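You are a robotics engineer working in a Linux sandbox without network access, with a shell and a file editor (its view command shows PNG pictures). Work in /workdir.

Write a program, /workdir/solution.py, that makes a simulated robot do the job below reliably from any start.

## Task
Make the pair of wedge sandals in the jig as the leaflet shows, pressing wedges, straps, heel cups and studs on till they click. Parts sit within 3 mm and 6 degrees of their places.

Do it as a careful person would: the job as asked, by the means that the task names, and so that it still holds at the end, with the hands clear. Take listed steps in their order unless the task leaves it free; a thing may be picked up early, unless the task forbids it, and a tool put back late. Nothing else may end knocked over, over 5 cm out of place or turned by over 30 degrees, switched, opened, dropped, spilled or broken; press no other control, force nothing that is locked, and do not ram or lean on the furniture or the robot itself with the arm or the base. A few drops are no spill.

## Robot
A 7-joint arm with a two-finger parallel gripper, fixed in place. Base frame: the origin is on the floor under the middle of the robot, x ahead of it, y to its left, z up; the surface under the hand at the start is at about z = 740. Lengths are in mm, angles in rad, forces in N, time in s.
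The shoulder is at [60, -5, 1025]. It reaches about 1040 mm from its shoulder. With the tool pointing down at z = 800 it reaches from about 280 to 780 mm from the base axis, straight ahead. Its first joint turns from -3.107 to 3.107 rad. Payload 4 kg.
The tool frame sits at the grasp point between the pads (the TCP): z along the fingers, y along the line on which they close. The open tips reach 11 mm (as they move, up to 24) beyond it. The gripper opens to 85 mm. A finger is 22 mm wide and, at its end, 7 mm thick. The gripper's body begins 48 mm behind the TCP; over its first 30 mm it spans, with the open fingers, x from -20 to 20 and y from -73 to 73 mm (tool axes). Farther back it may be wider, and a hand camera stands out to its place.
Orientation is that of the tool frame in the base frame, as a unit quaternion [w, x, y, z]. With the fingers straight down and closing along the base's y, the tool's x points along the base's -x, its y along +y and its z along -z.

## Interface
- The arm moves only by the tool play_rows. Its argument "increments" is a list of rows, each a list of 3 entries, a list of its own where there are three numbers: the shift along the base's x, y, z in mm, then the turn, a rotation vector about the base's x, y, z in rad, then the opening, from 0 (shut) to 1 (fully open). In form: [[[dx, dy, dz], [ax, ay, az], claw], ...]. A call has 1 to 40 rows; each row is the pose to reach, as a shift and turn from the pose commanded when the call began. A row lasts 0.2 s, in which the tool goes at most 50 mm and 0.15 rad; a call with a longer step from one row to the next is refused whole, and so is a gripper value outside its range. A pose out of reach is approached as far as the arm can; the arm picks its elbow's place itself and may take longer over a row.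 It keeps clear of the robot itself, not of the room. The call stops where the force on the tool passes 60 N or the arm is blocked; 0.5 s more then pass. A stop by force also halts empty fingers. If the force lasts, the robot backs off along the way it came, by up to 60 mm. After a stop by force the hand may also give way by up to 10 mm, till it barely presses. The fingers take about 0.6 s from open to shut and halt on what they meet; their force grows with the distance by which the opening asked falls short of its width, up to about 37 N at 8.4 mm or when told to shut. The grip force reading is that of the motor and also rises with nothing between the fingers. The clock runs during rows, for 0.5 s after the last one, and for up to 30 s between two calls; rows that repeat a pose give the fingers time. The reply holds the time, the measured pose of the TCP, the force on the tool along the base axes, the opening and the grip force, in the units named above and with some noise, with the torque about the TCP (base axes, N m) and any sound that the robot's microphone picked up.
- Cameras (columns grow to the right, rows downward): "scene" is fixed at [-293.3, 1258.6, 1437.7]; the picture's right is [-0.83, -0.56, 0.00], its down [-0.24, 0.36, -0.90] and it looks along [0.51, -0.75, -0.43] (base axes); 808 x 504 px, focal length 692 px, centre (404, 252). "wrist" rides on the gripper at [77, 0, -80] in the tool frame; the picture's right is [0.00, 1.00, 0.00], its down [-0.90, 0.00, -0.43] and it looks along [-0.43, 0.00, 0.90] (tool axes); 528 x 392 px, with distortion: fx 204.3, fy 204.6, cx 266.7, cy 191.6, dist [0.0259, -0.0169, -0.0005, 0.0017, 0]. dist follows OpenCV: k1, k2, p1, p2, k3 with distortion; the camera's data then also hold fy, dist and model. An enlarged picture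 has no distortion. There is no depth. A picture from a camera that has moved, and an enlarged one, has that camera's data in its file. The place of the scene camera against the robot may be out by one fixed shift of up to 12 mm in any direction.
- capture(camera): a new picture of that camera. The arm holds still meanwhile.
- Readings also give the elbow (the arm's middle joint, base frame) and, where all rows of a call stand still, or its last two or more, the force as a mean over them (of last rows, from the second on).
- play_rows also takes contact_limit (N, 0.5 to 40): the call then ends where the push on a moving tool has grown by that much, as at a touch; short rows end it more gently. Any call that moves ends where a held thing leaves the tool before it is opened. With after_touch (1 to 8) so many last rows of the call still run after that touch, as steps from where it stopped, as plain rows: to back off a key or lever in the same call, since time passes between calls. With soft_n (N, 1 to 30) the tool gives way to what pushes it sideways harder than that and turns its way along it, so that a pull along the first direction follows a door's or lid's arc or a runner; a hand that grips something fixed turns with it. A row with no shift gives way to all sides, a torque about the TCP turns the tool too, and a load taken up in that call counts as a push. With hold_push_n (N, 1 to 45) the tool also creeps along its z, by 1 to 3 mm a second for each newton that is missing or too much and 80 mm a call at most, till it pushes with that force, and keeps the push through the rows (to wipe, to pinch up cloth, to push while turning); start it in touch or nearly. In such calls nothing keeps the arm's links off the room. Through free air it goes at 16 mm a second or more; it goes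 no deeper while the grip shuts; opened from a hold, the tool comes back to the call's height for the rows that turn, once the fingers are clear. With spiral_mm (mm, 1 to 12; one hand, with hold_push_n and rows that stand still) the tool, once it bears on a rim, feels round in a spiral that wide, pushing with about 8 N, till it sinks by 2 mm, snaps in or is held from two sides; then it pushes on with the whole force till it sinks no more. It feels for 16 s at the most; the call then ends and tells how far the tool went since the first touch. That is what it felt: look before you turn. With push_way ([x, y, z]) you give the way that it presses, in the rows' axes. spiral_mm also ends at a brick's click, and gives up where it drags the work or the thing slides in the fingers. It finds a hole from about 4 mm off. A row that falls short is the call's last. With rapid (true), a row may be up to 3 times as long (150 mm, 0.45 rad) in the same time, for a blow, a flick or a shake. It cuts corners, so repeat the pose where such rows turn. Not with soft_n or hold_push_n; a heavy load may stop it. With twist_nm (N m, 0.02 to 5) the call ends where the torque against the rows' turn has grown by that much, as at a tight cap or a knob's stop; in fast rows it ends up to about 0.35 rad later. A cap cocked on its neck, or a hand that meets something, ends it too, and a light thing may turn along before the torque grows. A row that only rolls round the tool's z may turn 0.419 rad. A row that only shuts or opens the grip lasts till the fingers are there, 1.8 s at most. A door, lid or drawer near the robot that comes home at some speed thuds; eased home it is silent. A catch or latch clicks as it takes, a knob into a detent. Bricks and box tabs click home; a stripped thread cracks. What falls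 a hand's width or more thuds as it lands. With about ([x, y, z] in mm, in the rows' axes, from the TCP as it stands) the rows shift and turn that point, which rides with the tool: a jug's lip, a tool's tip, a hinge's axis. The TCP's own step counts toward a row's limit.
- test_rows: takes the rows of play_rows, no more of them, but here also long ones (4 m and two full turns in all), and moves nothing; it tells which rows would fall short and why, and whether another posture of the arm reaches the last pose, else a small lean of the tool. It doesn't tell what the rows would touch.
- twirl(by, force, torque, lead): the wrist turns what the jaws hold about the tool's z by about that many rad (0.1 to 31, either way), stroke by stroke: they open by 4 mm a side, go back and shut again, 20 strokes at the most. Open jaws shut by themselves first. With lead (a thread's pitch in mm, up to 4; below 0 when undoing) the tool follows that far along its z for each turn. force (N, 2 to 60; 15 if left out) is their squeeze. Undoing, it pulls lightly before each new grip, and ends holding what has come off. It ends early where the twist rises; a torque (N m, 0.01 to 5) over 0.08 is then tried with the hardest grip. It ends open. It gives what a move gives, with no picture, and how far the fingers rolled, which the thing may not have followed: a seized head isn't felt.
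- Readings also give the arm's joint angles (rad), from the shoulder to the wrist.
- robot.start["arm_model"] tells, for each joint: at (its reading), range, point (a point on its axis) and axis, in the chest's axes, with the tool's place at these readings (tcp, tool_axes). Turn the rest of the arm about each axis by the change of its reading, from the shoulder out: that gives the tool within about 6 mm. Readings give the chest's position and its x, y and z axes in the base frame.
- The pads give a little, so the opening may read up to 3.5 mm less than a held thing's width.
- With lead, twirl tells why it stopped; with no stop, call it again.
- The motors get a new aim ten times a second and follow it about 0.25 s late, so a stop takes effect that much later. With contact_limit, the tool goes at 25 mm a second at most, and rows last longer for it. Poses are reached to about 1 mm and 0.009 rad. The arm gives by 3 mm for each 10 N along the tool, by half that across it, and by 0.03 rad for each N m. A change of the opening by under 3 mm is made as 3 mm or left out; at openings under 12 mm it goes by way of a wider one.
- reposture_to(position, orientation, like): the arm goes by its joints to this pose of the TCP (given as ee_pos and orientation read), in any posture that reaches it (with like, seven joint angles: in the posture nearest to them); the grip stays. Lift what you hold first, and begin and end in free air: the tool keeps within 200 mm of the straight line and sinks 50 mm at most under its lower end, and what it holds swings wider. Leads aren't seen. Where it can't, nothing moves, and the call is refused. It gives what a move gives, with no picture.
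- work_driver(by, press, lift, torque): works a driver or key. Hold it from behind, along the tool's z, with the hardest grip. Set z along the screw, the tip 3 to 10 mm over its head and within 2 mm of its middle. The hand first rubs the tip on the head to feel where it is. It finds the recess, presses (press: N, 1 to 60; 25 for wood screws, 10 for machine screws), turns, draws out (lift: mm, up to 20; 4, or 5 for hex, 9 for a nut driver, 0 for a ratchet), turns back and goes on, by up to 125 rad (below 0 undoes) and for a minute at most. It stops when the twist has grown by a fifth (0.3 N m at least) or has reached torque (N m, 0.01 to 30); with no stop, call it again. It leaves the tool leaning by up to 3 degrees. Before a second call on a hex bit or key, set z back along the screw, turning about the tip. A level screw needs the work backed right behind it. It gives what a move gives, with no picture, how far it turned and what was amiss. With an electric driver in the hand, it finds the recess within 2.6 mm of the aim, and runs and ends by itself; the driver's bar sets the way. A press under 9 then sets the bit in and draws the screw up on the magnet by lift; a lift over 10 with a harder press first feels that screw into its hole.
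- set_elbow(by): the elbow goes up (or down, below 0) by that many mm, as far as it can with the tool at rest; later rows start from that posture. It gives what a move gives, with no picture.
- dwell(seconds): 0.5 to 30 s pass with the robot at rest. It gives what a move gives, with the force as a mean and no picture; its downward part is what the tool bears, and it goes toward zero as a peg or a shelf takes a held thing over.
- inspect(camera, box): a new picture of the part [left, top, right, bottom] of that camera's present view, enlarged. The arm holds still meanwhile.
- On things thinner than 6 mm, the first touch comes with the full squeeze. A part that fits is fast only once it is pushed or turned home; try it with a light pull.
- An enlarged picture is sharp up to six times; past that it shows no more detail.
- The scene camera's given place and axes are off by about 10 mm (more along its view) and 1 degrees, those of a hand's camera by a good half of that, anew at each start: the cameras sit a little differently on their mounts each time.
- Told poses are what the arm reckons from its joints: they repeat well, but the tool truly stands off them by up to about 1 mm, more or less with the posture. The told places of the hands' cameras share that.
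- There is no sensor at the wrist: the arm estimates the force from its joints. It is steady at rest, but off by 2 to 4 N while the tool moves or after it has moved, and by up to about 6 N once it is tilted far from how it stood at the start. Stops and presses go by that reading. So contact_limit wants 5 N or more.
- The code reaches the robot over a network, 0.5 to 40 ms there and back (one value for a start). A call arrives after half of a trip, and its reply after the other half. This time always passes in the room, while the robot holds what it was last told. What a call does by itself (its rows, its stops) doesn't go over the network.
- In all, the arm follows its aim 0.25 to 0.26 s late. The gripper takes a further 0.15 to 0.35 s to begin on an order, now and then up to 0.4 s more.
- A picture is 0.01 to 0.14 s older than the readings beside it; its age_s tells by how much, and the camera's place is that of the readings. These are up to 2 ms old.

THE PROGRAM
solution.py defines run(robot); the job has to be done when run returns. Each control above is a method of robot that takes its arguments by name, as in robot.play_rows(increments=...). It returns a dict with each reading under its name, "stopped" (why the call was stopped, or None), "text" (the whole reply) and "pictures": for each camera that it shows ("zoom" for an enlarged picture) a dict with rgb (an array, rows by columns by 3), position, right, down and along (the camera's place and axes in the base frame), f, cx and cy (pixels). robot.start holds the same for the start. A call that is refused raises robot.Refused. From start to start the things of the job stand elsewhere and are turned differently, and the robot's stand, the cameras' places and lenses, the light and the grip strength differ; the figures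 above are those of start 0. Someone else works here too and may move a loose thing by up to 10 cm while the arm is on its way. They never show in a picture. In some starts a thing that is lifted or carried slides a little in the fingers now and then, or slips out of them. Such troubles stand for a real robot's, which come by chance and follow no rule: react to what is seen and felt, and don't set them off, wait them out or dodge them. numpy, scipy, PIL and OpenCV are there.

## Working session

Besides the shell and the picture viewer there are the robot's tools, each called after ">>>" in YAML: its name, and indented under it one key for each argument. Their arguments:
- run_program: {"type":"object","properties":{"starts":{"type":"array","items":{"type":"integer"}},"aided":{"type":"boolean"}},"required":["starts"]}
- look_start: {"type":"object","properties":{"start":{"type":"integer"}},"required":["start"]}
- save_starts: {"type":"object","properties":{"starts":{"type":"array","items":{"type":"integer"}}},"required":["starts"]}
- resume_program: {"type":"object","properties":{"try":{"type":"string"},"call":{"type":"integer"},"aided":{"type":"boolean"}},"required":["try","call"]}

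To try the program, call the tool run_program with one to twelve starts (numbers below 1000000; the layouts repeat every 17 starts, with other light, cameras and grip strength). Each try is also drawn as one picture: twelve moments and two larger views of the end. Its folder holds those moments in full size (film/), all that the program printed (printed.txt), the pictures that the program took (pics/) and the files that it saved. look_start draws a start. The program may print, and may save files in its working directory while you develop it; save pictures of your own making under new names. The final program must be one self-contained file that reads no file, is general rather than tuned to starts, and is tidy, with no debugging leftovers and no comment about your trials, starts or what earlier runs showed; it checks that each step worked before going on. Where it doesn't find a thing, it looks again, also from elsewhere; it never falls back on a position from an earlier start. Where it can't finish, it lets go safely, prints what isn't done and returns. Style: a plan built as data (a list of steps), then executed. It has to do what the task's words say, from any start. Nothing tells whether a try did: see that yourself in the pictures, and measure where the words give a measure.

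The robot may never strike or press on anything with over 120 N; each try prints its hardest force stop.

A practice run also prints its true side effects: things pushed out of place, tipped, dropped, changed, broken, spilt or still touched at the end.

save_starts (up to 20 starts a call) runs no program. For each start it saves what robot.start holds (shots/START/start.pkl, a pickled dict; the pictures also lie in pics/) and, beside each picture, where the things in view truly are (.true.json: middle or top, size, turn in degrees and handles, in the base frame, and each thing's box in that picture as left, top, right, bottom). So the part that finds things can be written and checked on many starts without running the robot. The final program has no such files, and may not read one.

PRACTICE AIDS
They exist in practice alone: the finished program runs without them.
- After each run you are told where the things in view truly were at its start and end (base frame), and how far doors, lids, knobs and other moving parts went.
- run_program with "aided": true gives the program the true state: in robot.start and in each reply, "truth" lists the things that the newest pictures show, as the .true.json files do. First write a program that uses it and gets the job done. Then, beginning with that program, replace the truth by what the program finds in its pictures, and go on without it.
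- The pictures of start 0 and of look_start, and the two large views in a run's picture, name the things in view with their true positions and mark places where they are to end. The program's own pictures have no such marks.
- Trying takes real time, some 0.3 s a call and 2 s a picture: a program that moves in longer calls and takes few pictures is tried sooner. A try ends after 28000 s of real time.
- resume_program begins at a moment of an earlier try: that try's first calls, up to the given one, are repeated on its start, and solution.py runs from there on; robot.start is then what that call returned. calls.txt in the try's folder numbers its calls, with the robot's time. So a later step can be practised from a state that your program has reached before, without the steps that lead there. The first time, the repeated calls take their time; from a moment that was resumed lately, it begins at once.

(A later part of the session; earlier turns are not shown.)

```bash
cd /workdir && sed -n 305,325p src/c_parts.py; cat src/e_scene.py; cat src/a_geometry.py
```

```text
    seat: np.ndarray
    entry: float
    clicks: bool


LEAFLET = (
    ("{} outsole", "jig", SOLE_IN_JIG[:3, 3], 7.2, False),
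    ("{} midsole", "{} outsole", (0, 0, 8), 17, False),
    ("{} wedge", "{} midsole", (0, 0, 9), 8, True),
    ("{} toe strap", "{} wedge", (0.66, 62.92, NOTCH_FLOOR), 10.1, True),
    ("narrow strap", "{} wedge", (-4.67, 13.03, NOTCH_FLOOR), 15.3, True),
    ("instep strap", "{} wedge", (-4.6, -33.88, NOTCH_FLOOR), 24.8, True),
    ("heel cup", "{} wedge", (*HEEL_CENTRE, HEEL_LEDGE), 10, True),
    ("large flower", "{} toe strap", (0, 0, 44.75), 19.5, False),
    ("small flower", "{} toe strap", (0, 0, 51.54), 12.7, False),
    ("stud", "{} toe strap", (0, 0, 59.7), 4.6, True),
)
PLAN = [Step(f"{side} {name.removeprefix('{} ')}", KINDS[name.format(side)], KINDS[base.format(side)],
             mirror @ shift(*seat) @ mirror, entry, clicks)
        for name, base, seat, entry, clicks in LEAFLET for side, mirror in SIDES.items()]
NEEDED = Counter(step.kind for step in PLAN)

# --------------------------------------------------------------------------------- scene

TABLE = 740.0


class Terrain:
    """The height of everything on the table, widened by several margins."""

    MARGINS = 1, 4, 8, 22

    def __init__(self, things, floor):
        points = np.vstack([[[0, 0, floor]]] + [apply(t.pose, t.kind.points) for t in things])
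        self.floor, self.origin = floor, points[:, :2].min(0) - 30
        cells = np.round(points[:, :2] - self.origin).astype(int)
        heights = np.full(cells.max(0) + 30, floor, np.float32)
        np.maximum.at(heights, tuple(cells.T), points[:, 2].astype(np.float32))
        self.heights = {}
        for margin, by in zip(self.MARGINS, np.diff(self.MARGINS, prepend=0)):
            square = np.ones((2 * by + 1,) * 2, np.uint8)
            heights = self.heights[margin] = grown(heights, by) if 1 < by < 5 else cv2.dilate(heights, square)

    def clearance(self, points, margin):
        """How far the points are above the terrain, at the least, along their last but one axis."""
        heights = self.heights[margin]
        cells = np.clip((points[..., :2] - self.origin + 0.5).astype(int), 0, np.array(heights.shape) - 1)
        return (points[..., 2] - heights[cells[..., 0], cells[..., 1]]).min(-1)

    def lift(self, swept):
        """By how much to raise each step of a motion so that it passes well clear: up once, then down."""
        lift = np.maximum(15 - self.clearance(swept, 22), self.floor + 55 - swept[..., 2].min(1)).clip(0)
        lift = ndimage.maximum_filter1d(lift, 5)
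        return np.minimum(np.maximum.accumulate(lift), np.maximum.accumulate(lift[::-1])[::-1])


@cache
def relief(kind):
    return Terrain([Thing(kind, np.eye(4))], -1000.0)


def depth_in(thing, points):
    """How far each point lies under the top of a solid thing."""
    return -relief(thing.kind).clearance(apply(inverse(thing.pose), points)[..., None, :], 1)


class Scene:
    """What is known to be on the table: loose things, and the jig with what sits in it.

    gone: the things that are no longer where they were seen. upset: the sorts that may have tipped over.
    """

    def __init__(self):
        self.loose, self.fixed, self.gone, self.upset, self.floor = [], [], [], set(), TABLE

    def terrain(self, *without):
        return Terrain([t for t in self.loose + self.fixed if t not in without], self.floor)

    def level(self, kind, pose):
        """The height of what most of a part lies on: the table, a board or a sole."""
        points = apply(pose, kind.points[::1 + len(kind.points) // 200])
        below = [t for t in self.loose + self.fixed if t.kind.solid and t.kind is not kind and t.kind not in FURNITURE]
        heights = [points[:, 2] + depth_in(t, points) for t in below if kind.pinches]
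        return float(np.median(np.max([np.full(len(points), self.floor)] + heights, 0)))

    def on_jig(self, thing):
        return abs(apply(inverse(self.fixed[0].pose), thing.centre)[:2]).max() < 135

    def find(self, kind):
        return [t for t in self.loose if t.kind is kind]

    def lacks(self, kind):
        """Whether fewer parts of a sort are known for sure than the pair takes."""
        return sum(t.kind is kind and t.support >= SURE for t in self.loose + self.fixed) < NEEDED[kind]

    def spots(self, jig, kind, terrain):
        """Free places beside the jig to rest a part: the roomiest on either side."""
        ring = np.vstack([level(circle(r, 40), terrain.floor + 0.5) for r in np.arange(0, kind.radius + 120, 15)])
        found = []
        for side in (-1, 1):
            places = apply(jig, [(side * x, y, -JIG_THICKNESS) for x in range(210, 520, 20) for y in range(-60, 61, 20)])
            places[:, 2] = terrain.floor
            blocked = terrain.clearance((places * [1, 1, 0])[:, None, None] + ring[:, None], 8) < 0
            room = np.where(blocked, np.linalg.norm(ring[:, :2], axis=1), kind.radius + 120).min(1) - kind.radius
            best = np.argmax(room - 0.25 * abs(np.linalg.norm((places - SHOULDER)[:, :2], axis=1) - 560))
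            found += [places[best]] if room[best] > 0 else []
        return found

    def screens(self, view, kind, pose, without=None):
        """The triangles of the things that may stand before something at this pose."""
        eye, centre = view.pose[:3, 3], apply(pose, kind.centre)
        sight = unit(centre - eye)
        return [t.triangles for t in self.loose + self.fixed if t is not without
                and np.linalg.norm(np.cross(t.centre - eye, sight)) < t.kind.radius + kind.radius]

    def check(self, view, kind, guess, reach, without=None):
        """Fits a guess to the view. The support is nil where the colour is not there."""
        screens = self.screens(view, kind, guess, without)
        thing = view.locate(kind, guess, self.level(kind, guess), reach, screens)
        if view.filling(thing, screens) < (FILLED if thing.support < SURE else FILLED / 2):
            thing.support = 0.0
        return thing

    def furnish(self, view, jig):
        """Finds the leaflet and the shoe box behind the jig, which the hand has to keep clear of."""
        evidence = (1 - 2 * view.likeness("table")) * view.table_top()
        for kind in FURNITURE:
            guesses = [(score, pose) for x in range(-600, 601, 200)
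                       for score, pose in view.guesses(kind, evidence, apply(jig, [x, 430, -JIG_THICKNESS]), 130)
                       if any(abs(heading(inverse(jig) @ pose @ s)) < 0.7 for s in kind.symmetries)]
            thing = view.search(kind, sorted(guesses, key=lambda item: -item[0]), FLAT)
            if thing:
                self.fixed.append(thing)
                evidence = evidence * (1 - view.silhouette(thing.triangles))

    def update(self, view, lost=None, suspect=None):
        """Follows the known things in the view, drops those that are gone and adds new ones.

        The suspect, like all that fit poorly, has to hold out against other readings of the picture.
        Tells whether a part of the sort `lost` has turned up.
        """
        doubted = []
        self.upset.add(lost)
        for thing in list(self.loose):
            if view.inside(view.pixels(apply(thing.pose, thing.kind.corners))).mean() < 0.5:
                continue
            again = self.check(view, thing.kind, thing.pose, 3, thing)
            if again.seen < max(0.5, thing.seen - 0.3):
                continue
            if again.support < SURE:
                again = max(again, self.check(view, thing.kind, thing.pose, 7, thing), key=lambda t: t.support)
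            if again.support >= LIKELY:
                thing.pose, thing.seen = again.pose, again.seen
            thing.support = again.support
            if thing.support < SURE and thing.kind.pinches or thing is suspect:
                self.loose.remove(thing)
                doubted.append(thing)
        found = self.discover(view)

        def turned_up():
            return any(t.kind is lost and not any(t.kind is old.kind and overlap(t, old) for old in doubted)
                       for t in found)

        if lost and not turned_up():
            found += self.hunt(view, lost)
        for thing in doubted:
            rivals = [t for t in self.loose if t.kind.pinches and overlap(t, thing)]
            if thing.support > POOR and all(t.support < thing.support + 0.03 for t in rivals):
                self.loose = [t for t in self.loose if t not in rivals] + [thing]
            elif not any(t.kind is thing.kind for t in found):
                self.gone.append(thing)
        found = [t for t in found if t in self.loose]
        return turned_up()

    def discover(self, view):
        """Explains patches of colour that no known thing covers, the largest kinds first."""
        table_top = view.table_top()
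        masks, found = {t: grown(view.silhouette(t.triangles), 2) > 0 for t in self.loose + self.fixed}, []
        seated = Counter(t.kind for t in self.fixed)
        kinds = sorted((k for k in LOOSE_KINDS if seated[k] < max(NEEDED[k], 1)), key=lambda kind: -kind.area)
        for colour, large in dict.fromkeys((k.colour, k.radius > 140) for k in kinds):
            failed = np.zeros(view.shape, bool)
            while True:
                known = [mask for t, mask in masks.items() if colour == "wood" or not is_board(t.kind)]
                free = table_top & ~np.any([np.zeros(view.shape, bool)] + known, 0)
                wanted = [k for k in kinds if (k.colour, k.radius > 140) == (colour, large)
                          and (k.pinches or not any(t.kind is k for t in masks))]
                patch = largest_patch(free & ~failed & (view.likeness(colour) > 0.5))
                pixels = np.argwhere(patch)[:, ::-1]
                wanted = [k for k in wanted if view.area(pixels, self.floor) > 0.3 * k.area]
                if not wanted:
                    break
                evidence = (2 * grown(view.likeness(colour), 1) - 1) * free
                new = self.explain(view, wanted, pixels, evidence)
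                masks.update({t: grown(view.silhouette(t.triangles), 2) > 0 for t in new})
                self.loose += new
                found += new
                if not any((masks[t] & patch).any() for t in new):
                    failed |= patch
        return found

    def explain(self, view, kinds, pixels, evidence):
        """The thing that fits best to a patch of colour, if any fits."""
        guesses = []
        for kind in kinds:
            ground = view.on_level(pixels, self.floor + min(kind.radius / 4, 12))[:, :2]
            spot, extent = [*(ground.min(0) + ground.max(0)) / 2, self.floor], np.ptp(ground, axis=0).max()
            tilts = kind.falls if kind in self.upset else []
            ranked = view.guesses(kind, evidence, spot, max(0.5 * kind.radius, (extent - kind.radius) / 2), tilts)
            centre = apply(ranked[0][1], kind.centre)[:2]
            if np.linalg.norm(centre - spot[:2]) > 15:
                ranked = view.guesses(kind, evidence, [*centre, self.floor], 0.4 * kind.radius, tilts)
            guesses += [(score, kind, pose) for score, pose in distinct(kind, ranked, 4 + len(tilts))]
        best = max(score for score, _, _ in guesses)
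        rough = [view.fit(kind, pose, FLAT, 3 + kind.radius / 15, self.screens(view, kind, pose))
                 for score, kind, pose in guesses if score > max(0.2, best - 0.25)]
        rough = sorted((t for t in rough if t.support > 0.15), key=lambda t: -t.support)[:3]
        things = [self.check(view, t.kind, t.pose, 3 + t.kind.radius / 25) for t in rough]
        return self.best_of([t for t in things if t.seen > (0.55 if t.kind.pinches else 0.3)], LIKELY)

    def best_of(self, things, support):
        """The best of the things that there is room for, as a list of one or none."""
        for thing in sorted((t for t in things if t.support > support), key=lambda t: -t.support):
            if not any(overlap(thing, other) for other in self.loose + self.fixed):
                return [thing]
        return []

    def hunt(self, view, kind):
        """Looks for a part that has fallen: turned in any way, and also on top of other things."""
        free = np.ones(view.shape, bool)
        for thing in sorted(self.fixed + self.loose, key=lambda t: t.pose[2, 3] if t.kind.pinches else 0):
            alike = thing.kind.colour == kind.colour
            free[grown(view.silhouette(thing.triangles), 2 * alike) > 0] = not alike
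        free &= view.table_top()
        evidence = (2 * grown(view.likeness(kind.colour), 1) - 1) * free
        left, things = free & (view.likeness(kind.colour) > 0.5), []
        for _ in range(4):
            patch = left & largest_patch(grown(left.astype(np.uint8), 2) > 0)
            pixels, left = np.argwhere(patch)[:, ::-1], left & ~patch
            if view.area(pixels, self.floor) < 0.15 * kind.area:
                break
            for z in self.floor + np.array([0, 25, 55]):
                spot = [*view.on_level(pixels, z + min(kind.radius / 2, 15)).mean(0)[:2], z]
                tilts = kind.falls + [down for down in directions(40) if down[2] < -0.8 or not kind.solid]
                ranked = view.guesses(kind, evidence, spot, 0.7 * kind.radius, tilts)
                rough = [view.fit(kind, pose, FREE, 3 + kind.radius / 10, self.screens(view, kind, pose))
                         for score, pose in distinct(kind, ranked, 20) if score > 0.2]
                rough = sorted(rough, key=lambda t: -t.support * t.seen)[:5]
                things += [self.check(view, kind, t.pose, 3) for t in rough]
        found = self.best_of([t for t in things if t.seen > 0.4], 0.6)
        self.loose += found
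        return found


def is_board(kind):
    return kind.colour == "wood" and not kind.pinches


def largest_patch(mask):
    count, labels, stats, _ = cv2.connectedComponentsWithStats(mask.astype(np.uint8))
    return mask & (labels == 1 + np.argmax(stats[1:, 4])) if count > 1 else mask


def mismatch(kind, a, b):
    """How far the points of a thing lie apart in two poses, at most, its symmetry aside."""
    corners = kind.corners[::5]
    return min(np.linalg.norm(apply(a @ s, corners) - apply(b, corners), axis=1).max() for s in kind.symmetries)


def distinct(kind, ranked, count=4):
    """The best of the ranked guesses that differ clearly."""
    chosen = []
    for score, pose in ranked:
        if len(chosen) < count and all(mismatch(kind, pose, other) > 0.25 * kind.radius for _, other in chosen):
            chosen.append((score, pose))
    return chosen


def overlap(a, b):
    """Whether two things claim the same room."""
    if np.linalg.norm(a.centre - b.centre) > a.kind.radius + b.kind.radius:
        return False
    small, large = sorted((a, b), key=lambda t: t.kind.radius)
    if large.kind in FURNITURE:
        x, y, _ = apply(inverse(large.pose), small.centre) - large.kind.centre
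        return bool((np.abs([x, y]) < np.ptp(large.kind.corners, axis=0)[:2] / 2 + 8).all())
    points = apply(small.pose, small.kind.points[::1 + len(small.kind.points) // 300])
    if large.kind.solid:
        depth = depth_in(large, points[:, None] + level(circle(3, 4), 0)).min(1)
        above_bottom = apply(inverse(large.pose), points)[:, 2] > large.kind.corners[:, 2].min() + 1
        if ((depth > 3) & above_bottom).mean() > 0.1:
            return True
    tree = cKDTree(apply(large.pose, large.kind.points[::1 + len(large.kind.points) // 8000]))
    near = np.isfinite(tree.query(points, distance_upper_bound=2.5)[0]).mean()
    return near > (0.6 if is_board(large.kind) else 0.3)
"""Makes the pair of wedge sandals in the jig, in the order of the leaflet.

Every part is a small 3D model that is fitted to the edges in enlarged pictures of the
wrist camera. Lengths are in mm, angles in rad, poses are 4 x 4 matrices in the base frame.
"""
from collections import Counter
from contextlib import suppress
from copy import copy
from functools import cache
from typing import NamedTuple

import cv2
import numpy as np
from scipy import ndimage
from scipy.optimize import least_squares
from scipy.spatial import cKDTree
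from scipy.spatial.transform import Rotation, Slerp

# ------------------------------------------------------------------------------ geometry

UP = np.array([0.0, 0.0, 1.0])


def unit(v):
    v = np.asarray(v, float)
    return v / np.maximum(np.linalg.norm(v, axis=-1, keepdims=True), 1e-12)


def wrap(angle):
    return (angle + np.pi) % (2 * np.pi) - np.pi


def frame(rotation=None, position=(0, 0, 0)):
    pose = np.eye(4)
    if rotation is not None:
        pose[:3, :3] = rotation
    pose[:3, 3] = position
    return pose


def shift(x=0.0, y=0.0, z=0.0):
    return frame(None, (x, y, z))


def turn(x=0.0, y=0.0, z=0.0):
    return frame(cv2.Rodrigues(np.array([x, y, z], float))[0])


def nudge(step):
    """The pose for a shift (first three numbers) and a rotation vector (last three)."""
    return shift(*step[:3]) @ turn(*step[3:])


def inverse(pose):
    return frame(pose[:3, :3].T, -pose[:3, :3].T @ pose[:3, 3])


def apply(pose, points):
    return np.asarray(points, float) @ pose[:3, :3].T + pose[:3, 3]


def rotation_vector(pose):
    return Rotation.from_matrix(pose[:3, :3]).as_rotvec()


def difference(a, b):
    """Distance and angle between two poses."""
    return np.linalg.norm(a[:3, 3] - b[:3, 3]), np.linalg.norm(rotation_vector(inverse(a) @ b))


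def close(a, b, distance, angle):
    return bool(np.less(difference(a, b), (distance, angle)).all())


def between(a, b, share):
    step = inverse(a) @ b
    return a @ nudge(share * np.r_[step[:3, 3], rotation_vector(step)])


def heading(pose):
    return np.arctan2(pose[1, 0], pose[0, 0])


def align(a, b):
    """The shortest turn that takes direction a to direction b."""
    axis = np.cross(unit(a) + [1e-9, 0, 0], unit(b))
    return turn(*unit(axis) * np.arctan2(np.linalg.norm(axis), unit(a) @ unit(b)))


def directions(count):
    """Directions spread evenly over all sides."""
    z, angle = np.linspace(-1, 1, count), 2.4 * np.arange(count)
    return np.c_[np.sqrt(1 - z ** 2) * np.cos(angle), np.sqrt(1 - z ** 2) * np.sin(angle), z]
```

```bash
cd /workdir && cat src/h_job.py
```

```text
# ----------------------------------------------------------------------------------- job

CALIBRATION_VIEWS = (0.5, np.pi / 2, 1.7), (0.45, np.pi, 0.2), (0.15, 0, -0.2), (0.5, -np.pi / 2, -1.7)
SURVEY = [(x, 0) for x in range(520, -521, -260)] + [(x, 290) for x in range(-520, 521, 260)]
SEARCHES = (400, 0.9, 0.0), (280, -0.9, 0.0), (330, 2.2, 1.0)
FOLLOW_UPS = (330, None), (270, 1.5), (270, -1.5)
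REVIEWS = (0, 0), (np.pi / 2, 1.6), (-np.pi / 2, -1.6), (np.pi, 0), (0.8, -1.6), (-0.8, 1.6)
ATTEMPTS = 8
SLIDES = [shift(z=z) @ turn(y=y) @ turn(z=swivel)
          for z in (0, 6) for y in np.linspace(-0.52, 0.52, 9) for swivel in (-0.14, 0, 0.14)]
TILTS = [shift(z=z) @ turn(x, y) for z in (3, 9, 16) for x in (-0.15, 0, 0.15) for y in (-0.15, 0, 0.15)]


def search_grid(distance):
    return [(x, y) for x in np.linspace(-560, 560, int(2200 / distance)) for y in np.linspace(-20, 330, int(1000 / distance))]


def jig_in(view, near, reach):
    """The jig as a camera sees it whose own pose may still be well off."""
    kind, evidence = KINDS["jig"], (2 * view.likeness("wood") - 1) * view.open
    jig = view.search(kind, view.guesses(kind, evidence, [*near, TABLE], reach), FREE)
    return jig if jig and jig.support > SURE else None


def calibrated(sightings, mount):
    """The camera's mount and the jig's pose that agree best with all sightings of the jig."""
    def errors(x):
        jig, parts = sightings[0][1].pose @ nudge(x[6:]), [x[:6] / np.repeat([20, 0.05], 3)]
        parts.append(jig[:2, 2] / 0.0005)
        for tool, seen in sightings:
            pose = tool @ mount @ nudge(x[:6]) @ inverse(tool @ mount) @ seen.pose
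            error = np.r_[pose[:3, 3] - jig[:3, 3], rotation_vector(pose @ inverse(jig))]
            spread = np.linalg.inv(seen.information) + np.diag(np.repeat([0.35, 0.0015], 3) ** 2)
            parts.append(np.linalg.solve(np.linalg.cholesky(spread), error))
        return np.concatenate(parts)

    best = least_squares(errors, np.zeros(12), x_scale=np.tile(np.repeat([1, 0.003], 3), 2))
    return mount @ nudge(best.x[:6]), sightings[0][1].pose @ nudge(best.x[6:]), abs(best.fun).max()


class Job:
    def __init__(self, robot):
        self.arm, self.scene, self.jig, self.grasp = Arm(robot), Scene(), None, None
        self.spurned, self.random = [], np.random.default_rng(0)

    def find_jig(self):
        """Looks from where the arm is, then all round, till the jig is seen."""
        arm = self.arm
        for bearing in (None, 0.0, 0.7, -0.7, 1.4, -1.4):
            if bearing is not None:
                arm.unwind(arm.viewpoint(apply(turn(z=bearing), [450, 0, TABLE]), 440))
            jig = jig_in(arm.view(), arm.tool[:2, 3], 450)
            if jig:
                return jig
        raise Trouble("the jig is not to be seen")

    def calibrate(self):
        """Finds the jig's pose and the camera's true place on the hand from several views."""
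        arm, jig, sightings = self.arm, self.find_jig(), []
        for n, (lean, lean_to, spin) in enumerate(CALIBRATION_VIEWS[::-1 if arm.joints[6] > 0 else 1]):
            poses = [arm.viewpoint(jig.centre, 330, lean * part, lean_to, spin) for part in (1, 0.7, 0.4, 0)]
            pose = first_reachable(poses)
            if n:
                arm.visit(pose, self.scene.terrain())
            else:
                arm.unwind(pose)
            seen = jig_in(arm.view(apply(jig.pose, 1.1 * jig.kind.corners)), jig.centre[:2], 70)
            if seen:
                sightings.append((arm.tool, seen))
        if len(sightings) < 3:
            raise Trouble("the camera could not be calibrated")
        arm.mount, pose, _ = calibrated(sightings, arm.mount)
        self.jig = Thing(jig.kind, pose)
        self.scene.fixed, self.scene.floor = [self.jig], pose[2, 3] - JIG_THICKNESS

    def look_at(self, target, distance=400, spin=None, lean_to=0.0, lost=None):
        """Takes in what lies round a point of the table, from as steeply above as the arm can.

        Tells whether a part of the sort `lost` has turned up.
        """
        arm, terrain, target = self.arm, self.scene.terrain(), np.r_[target[:2], self.scene.floor]
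        if spin is None:
            spin = wrap(heading(self.jig.pose) + np.pi / 2 - azimuth(target))
        for lean in (0.1, -0.1, 0.2, -0.2, 0.3, -0.3, 0.4, -0.4, 0.5, 0.6, 0.7, 0.8):
            pose = arm.viewpoint(target, distance, lean, lean_to, spin)
            if reachable(pose) and terrain.clearance(apply(pose, BODY_POINTS), 22) > 20:
                arm.visit(pose, terrain)
                field = level(rectangle(-0.6, 0.34, -0.6, 0.6), 1) * distance
                return self.scene.update(arm.view(apply(arm.tool @ shift(*arm.mount[:3, 3]), field)), lost)
        return False

    def survey(self):
        arm, target = self.arm, apply(self.jig.pose, [100, 400, 0])
        ahead = wrap(heading(self.jig.pose) + np.pi / 2 - azimuth(target))
        poses = [arm.viewpoint(target, distance, 0.7, ahead, ahead) for distance in (620, 590, 560, 530)]
        arm.visit(first_reachable(poses), self.scene.terrain())
        self.scene.furnish(arm.view(), self.jig.pose)
        for x, y in SURVEY:
            self.look_at(apply(self.jig.pose, [x, y, 0]))

    def glance(self, thing):
        """Takes a close look at a thing and what lies round it, from where the hand is."""
        around = thing.centre + level(circle(thing.kind.radius + 35, 12), 0)
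        self.scene.update(self.arm.view(np.vstack([around, around + 20 * UP])), suspect=thing)

    def follow_up(self):
        """Looks round the places from which things have gone, till they turn up."""
        gone, self.scene.gone = self.scene.gone, []
        for thing in gone:
            for distance, spin in FOLLOW_UPS:
                if not self.scene.lacks(thing.kind) or self.look_at(thing.centre, distance, spin, lost=thing.kind):
                    break
        self.scene.gone = []

    def search(self, kind):
        """Looks all over the table for a sort of part, from nearer and from other sides each time."""
        for distance, spin, lean_to in SEARCHES:
            places = [apply(self.jig.pose, [x, y, 0]) for x, y in search_grid(distance)]
            while places:
                places.sort(key=lambda place: -np.linalg.norm(place - self.arm.tool[:3, 3]))
                if self.look_at(places.pop(), distance, spin, lean_to, kind):
                    return
        raise Missing(f"no {kind.name} is to be found")

    def base_of(self, step):
        return next(t for t in self.scene.fixed if t.kind is step.base)

    def seat_of(self, step):
        return self.base_of(step).pose @ step.seat

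    def route(self, step):
        """A part that others sit on goes the way round in which their seats are given."""
        scene, kind = self.scene, step.kind
        turns = 1 if any(other.base is kind for other in PLAN) else None
        seats = [self.seat_of(step) @ symmetry for symmetry in kind.symmetries[:turns]]
        spots = scene.spots(self.jig.pose, kind, scene.terrain())
        return Route(kind, seats, spots, scene.terrain(*filter(scene.on_jig, scene.find(kind))))

    def approach(self, route):
        """Goes over the part that is best to take, till a look from there bears the plan out."""
        arm, scene, looked = self.arm, self.scene, []
        for _ in range(8):
            self.follow_up()
            if not scene.find(route.kind):
                self.search(route.kind)
            moves = {t: route.from_pose(t.pose, scene.level(t.kind, t.pose), scene.terrain(t), arm.tool, self.spurned)
                     for t in scene.find(route.kind)}
            thing = min(moves, key=lambda t: moves[t].price - 4 * t.support - 40 * scene.on_jig(t) * t.support)
            grasp = moves[thing].grasp
            if not grasp:
                self.look_at(thing.centre, 230, self.random.uniform(-2, 2))
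                raise Trouble(f"the {route.kind.name} can't be taken")
            hover = shift(z=40 + thing.kind.radius / 2) @ thing.pose @ grasp.pose
            arm.opening = grasp.opening
            if thing in looked and close(hover, arm.tool, 15, 0.3):
                return thing, moves[thing]
            arm.travel(hover, scene.terrain())
            if looked.count(thing) > 1:
                return thing, moves[thing]
            self.glance(thing)
            looked += [t for t in scene.find(route.kind) if np.linalg.norm(t.centre - thing.centre) < 15]
        raise Trouble(f"the {route.kind.name} does not keep its place")

    def reach_for(self, thing, grasp):
        """Brings the open fingers round a part; where they have to go very low, they feel for the table."""
        arm, kind, goal = self.arm, thing.kind, thing.pose @ grasp.pose
        floor = self.scene.level(kind, thing.pose)
        shut, opened = [apply(goal, fingers(FINGER_POINTS, width))[:, 2].min() - floor
                        for width in (grasp.width, grasp.opening)]
        arm.line(shift(z=min(kind.outline(thing.pose, 0)[:, 2].max() - floor - opened + 14, 50)) @ goal, 20)
        seen = self.scene.check(arm.view(kind.outline(thing.pose, 8)), kind, thing.pose, 3, thing)
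        if seen.seen > 0.3 and (seen.support < LIKELY / 2 or np.linalg.norm(seen.centre - thing.centre) > 4):
            raise Trouble("the part has moved")
        touched = arm.lower(shift(z=-opened - 4) @ goal, 7) if shut < 2.5 else arm.lower(goal, 1)
        if touched and arm.tool[2, 3] - goal[2, 3] > max(4.5 - opened, 2):
            self.spurned.append(goal)
            raise Trouble("the fingers met something")
        if shut < 2.5:
            arm.line(shift(z=(arm.tool[2, 3] - goal[2, 3] + opened) * touched) @ goal)

    def pick(self, thing, move):
        """Takes a part: hard where it is to be seated, more gently where it is soft or only turned over."""
        arm, kind, self.grasp, width = self.arm, thing.kind, move.grasp, move.grasp.width
        self.reach_for(thing, move.grasp)
        squeezed = kind.give * width if kind.give else width if move.seats else 6
        arm.take(thing, width - squeezed if width > 25 else 0)
        self.scene.loose.remove(thing)
        if not arm.holding or not -5 - kind.give * width < arm.width - width < 5:
            arm.held_width = np.inf
            self.spurned.append(thing.pose @ move.grasp.pose)
            raise Trouble("the grip missed")
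        arm.line(shift(z=25) @ arm.aim, 10)

    def check_load(self, points=()):
        """Measures how the part sits in the fingers. Gives the picture, which also holds the points."""
        arm, kind = self.arm, self.arm.load.kind
        pose = arm.tool @ arm.load.pose
        view = arm.view(np.vstack([kind.outline(pose, 8), *points]))
        share = 1 - kind.give if arm.width < 20 else min((arm.width - 0.6) / self.grasp.width, 1)
        shape = kind.squeezed(inverse(arm.load.pose), share if kind.give and share < 0.975 else 1)
        pads = arm.tool @ shift(z=fingertip(arm.width) - 6)
        held = view.follow(shape, pose, [pads @ slide @ inverse(pads) @ pose for slide in SLIDES])
        if held.support < LIKELY or not arm.holding:
            raise Trouble(f"the {kind.name} is not seen in the hand")
        arm.load = Thing(kind, inverse(arm.tool) @ held.pose, held.support)
        return view

    def carry(self, step, route):
        """Takes the part over its seat, or over a resting place if the grip does not do for that."""
        arm, checked = self.arm, False
        for _ in range(5):
            if not arm.holding:
                raise Trouble("the part slipped out")
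            move = route.from_hand(self.grasp, arm.load, arm.tool)
            hover = shift(z=step.entry * move.seats + 18) @ move.goal @ move.grasp.pose
            if checked and close(hover, arm.tool, 15, 0.3):
                return move
            arm.travel(hover, self.scene.terrain())
            checked = self.check_load()
        raise Trouble("the part does not keep its place in the hand")

    def release(self):
        arm = self.arm
        thing, arm.load = Thing(arm.load.kind, arm.tool @ arm.load.pose), None
        arm.grip(self.grasp.opening)
        top = apply(thing.pose, thing.kind.corners)[:, 2].max()
        arm.line(shift(z=max(top - arm.tool[2, 3], 0) + 45) @ arm.aim, 15)
        return thing

    def rest(self, move):
        """Sets the part down on the table."""
        arm, goal = self.arm, move.goal @ move.grasp.pose
        arm.line(shift(z=12) @ goal, 20)
        arm.lower(shift(z=-4) @ goal, 7)
        thing = self.release()
        thing.pose = thing.kind.resting(thing.pose, self.scene.floor)
        self.scene.loose.append(thing)

    def correction(self, view, step, part):
        """How the seat lies in this picture, as against where it was thought to be."""
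        base = self.base_of(step)
        screens = self.scene.screens(view, base.kind, base.pose, base) + [part.triangles]
        seen = view.fit(base.kind, base.pose, LEVEL, 2.5, screens)
        return seen.pose @ inverse(base.pose) if seen.support > LIKELY else np.eye(4)

    def aim(self, step, move):
        """Lines the part up just over its seat. Tells the tool's pose that would have it seated.

        Tells nothing if the part has shifted so far in the fingers that the move has to be planned anew.
        """
        arm, seat = self.arm, move.goal
        goal = planned = seat @ move.grasp.pose
        for _ in range(4):
            arm.line(shift(z=step.entry + 6) @ goal, 10)
            view = self.check_load([step.kind.outline(shift(z=-10) @ seat, 0.3 * step.kind.radius)])
            held = Thing(step.kind, arm.tool @ arm.load.pose)
            before, goal = goal, self.correction(view, step, held) @ seat @ inverse(arm.load.pose)
            if not close(planned, goal, 6, 0.1):
                return None
            if close(before, goal, 1.5, 0.03):
                break
        arm.line(shift(z=step.entry + 3) @ goal, 1.5)
        return goal

    def insert(self, step, move):
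        """Lets the part down into its seat, feeling for the way in where it catches. Tells whether it let go."""
        arm, home = self.arm, self.aim(step, move)
        if home is None:
            return False
        arm.sounds.clear()
        arm.lower(shift(z=-3) @ home, step.entry + 6)
        flush, sank = home[2, 3] + (2.5 if step.clicks else 0.8), np.inf
        while sank > 1.5 and arm.tool[2, 3] > flush and arm.holding and not arm.clicked:
            sank = arm.push(10)
        if arm.tool[2, 3] > home[2, 3] + 3.5 and arm.holding and not arm.clicked:
            arm.push(10, spiral_mm=2)
        is_in = arm.tool[2, 3] < home[2, 3] + 3.5
        if is_in and step.clicks and arm.holding and not arm.clicked:
            arm.push(np.clip(0.55 * arm.squeeze, 8, 20))
        if arm.force[2] > 6:
            arm.push(3)
        if is_in or arm.clicked or not arm.holding:
            self.release()
            return True
        arm.line(shift(z=step.entry + 10) @ arm.aim, 5)
        return False

    def press(self, step, seat):
        """Pushes a part home with the fingertips, harder and harder till it clicks."""
        arm, press = self.arm, step.kind.press
        goals = [seat @ symmetry @ shift(*press.point) @ turn(z=quarter) @ DOWN @ shift(z=-fingertip(press.opening))
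                 for symmetry in step.kind.symmetries for quarter in (np.pi / 2, -np.pi / 2)]
        goal = min(goals, key=lambda goal: difference(goal, arm.tool)[1] + 9 * ~reachable(goal))
        arm.opening = press.opening
        arm.travel(shift(z=40) @ goal, self.scene.terrain())
        arm.lower(shift(z=-3) @ goal, 8)
        for force in (24, 28, 32, 36, 40, 45) if step.clicks else (10,):
            if not arm.clicked:
                arm.push(force)
        arm.push(3)
        arm.opening = 70
        arm.line(shift(z=50) @ arm.aim, 15)

    def observe(self, step, seat):
        """The part as it lies at its seat."""
        kind = step.kind
        view = self.arm.view(kind.outline(seat, 16))
        centre = shift(*apply(seat, kind.centre))
        askew = [centre @ tilt @ inverse(centre) @ seat for tilt in TILTS]
        screens = self.scene.screens(view, kind, seat)
        part = view.follow(kind, seat, askew, screens)
        return part if view.filling(part, screens) > FILLED / 2 else Thing(kind, seat, 0.0)

    def settle(self, step, seat):
        """Makes sure that the part is home: by its click if it has one, and by its looks."""
        arm, scene = self.arm, self.scene
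        for tries in range(3):
            part = self.observe(step, seat)
            off = step.kind.offset(seat, part.pose) if part.support > LIKELY else np.inf
            if arm.clicked if step.clicks else off < 2.5:
                error = inverse(seat) @ part.pose if off < 2.5 else np.eye(4)
                scene.fixed.append(Thing(step.kind, seat @ shift(*error[:2, 3]) @ turn(z=heading(error))))
                return
            if off == np.inf:
                arm.visit(arm.viewpoint(part.centre, 200, 0.3, 0, 1.2 * tries - 0.6), scene.terrain())
            elif off < 6:
                scene.loose.append(part)
                self.press(step, seat)
                scene.loose.remove(part)
        (scene.loose if part.support > LIKELY else scene.gone).append(part)
        raise Trouble("the part is not home")

    def fetch_and_seat(self, step):
        route = self.route(step)
        for _ in range(7):
            if not self.arm.load:
                self.pick(*self.approach(route))
            move = self.carry(step, route)
            if not move.seats:
                self.rest(move)
            elif self.insert(step, move):
                return self.settle(step, move.goal)
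        raise Trouble("the part does not go in")

    def set_down(self):
        """Puts what is in the hand on a free place of the table, as nearly at rest as the arm can."""
        arm, scene, load = self.arm, self.scene, self.arm.load
        terrain = scene.terrain()
        rest = frame(load.kind.resting(arm.tool @ load.pose, scene.floor)[:3, :3])
        goals = [load.kind.standing(turn(z=yaw) @ rest, spot) @ inverse(load.pose)
                 for spot in scene.spots(self.jig.pose, load.kind, terrain) for yaw in YAWS]
        goal = min(goals, key=lambda goal: apart(arm.tool, goal) + 9 * ~reachable(goal), default=arm.aim)
        arm.travel(shift(z=35) @ goal, terrain)
        arm.lower(shift(z=-10) @ goal, 15)
        scene.gone.append(self.release())

    def withdraw(self):
        """Gets the hand empty and clear of the work."""
        arm, scene = self.arm, self.scene
        if arm.load and not arm.holding:
            scene.gone.append(Thing(arm.load.kind, arm.tool @ arm.load.pose))
            arm.load = None
            arm.grip(self.grasp.opening)
        try:
            arm.line(shift(z=max(scene.floor + 170 - arm.tool[2, 3], 10)) @ arm.aim, 15)
        except FellShort:
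            arm.unwind(arm.viewpoint(self.jig.centre, 400))
        if arm.holding:
            self.set_down()
        arm.opening = 70

    def recover(self, step):
        """Withdraws and looks at where things went wrong. Tells whether the part has come to lie in its seat."""
        arm, scene, seat = self.arm, self.scene, self.seat_of(step)
        place, centre = arm.tool[:3, 3].copy(), apply(seat, step.kind.centre)
        self.withdraw()
        if np.linalg.norm((place - centre)[:2]) < step.kind.radius + 40:
            arm.visit(first_reachable([arm.viewpoint(centre, 130 + step.kind.radius, lean) for lean in (0, 0.2, -0.2)]),
                      scene.terrain())
            part = self.observe(step, seat)
            if part.support > LIKELY and step.kind.offset(seat, part.pose) < 6:
                scene.loose = [t for t in scene.loose if t.kind is not step.kind or not overlap(t, part)]
                scene.gone = [t for t in scene.gone if t.kind is not step.kind]
                return True
        if not scene.gone:
            self.look_at(place + 40 * unit(place * [1, 1, 0]), 330)
        self.follow_up()
        return False

    def do(self, step):
        """Takes one step of the plan; after any trouble it takes it up anew."""
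        self.arm.sounds.clear()
        for attempt in range(ATTEMPTS):
            try:
                if attempt and self.recover(step):
                    return self.settle(step, self.seat_of(step))
                return self.fetch_and_seat(step)
            except Missing:
                raise
            except Trouble as trouble:
                print(f"{step.title}: {trouble}")
        raise Trouble(f"the {step.title} would not go on")

    def review(self):
        """Looks at the finished pair from several sides. Tells the steps whose parts are not in place."""
        arm, scene = self.arm, self.scene
        amiss = {step.title: thing for step, thing in zip(PLAN, scene.fixed[-len(PLAN):])}
        for lean_to, spin in REVIEWS:
            pose = arm.viewpoint(self.jig.centre + 45 * UP, 270, 0.45, lean_to, spin)
            if amiss and reachable(pose):
                arm.visit(pose, scene.terrain())
                view = arm.view(np.vstack([apply(t.pose, t.kind.corners) for t in amiss.values()]))
                for title, thing in list(amiss.items()):
                    seen = view.fit(thing.kind, thing.pose, LEVEL, 2.5, scene.screens(view, thing.kind, thing.pose, thing))
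                    if seen.support > LIKELY and thing.kind.offset(thing.pose, seen.pose) < 3:
                        del amiss[title]
        return [step for step in PLAN if step.title in amiss]


def run(robot):
    job, undone = Job(robot), list(PLAN)
    try:
        job.calibrate()
        job.survey()
        while undone:
            job.do(undone[0])
            undone.pop(0)
        undone = job.review()
    except (Trouble, robot.Refused) as trouble:
        print(f"Stopped: {trouble}")
        with suppress(Trouble, robot.Refused):
            job.withdraw()
    print("Not done: " + ", ".join(step.title for step in undone) if undone else "Both sandals are made.")
```

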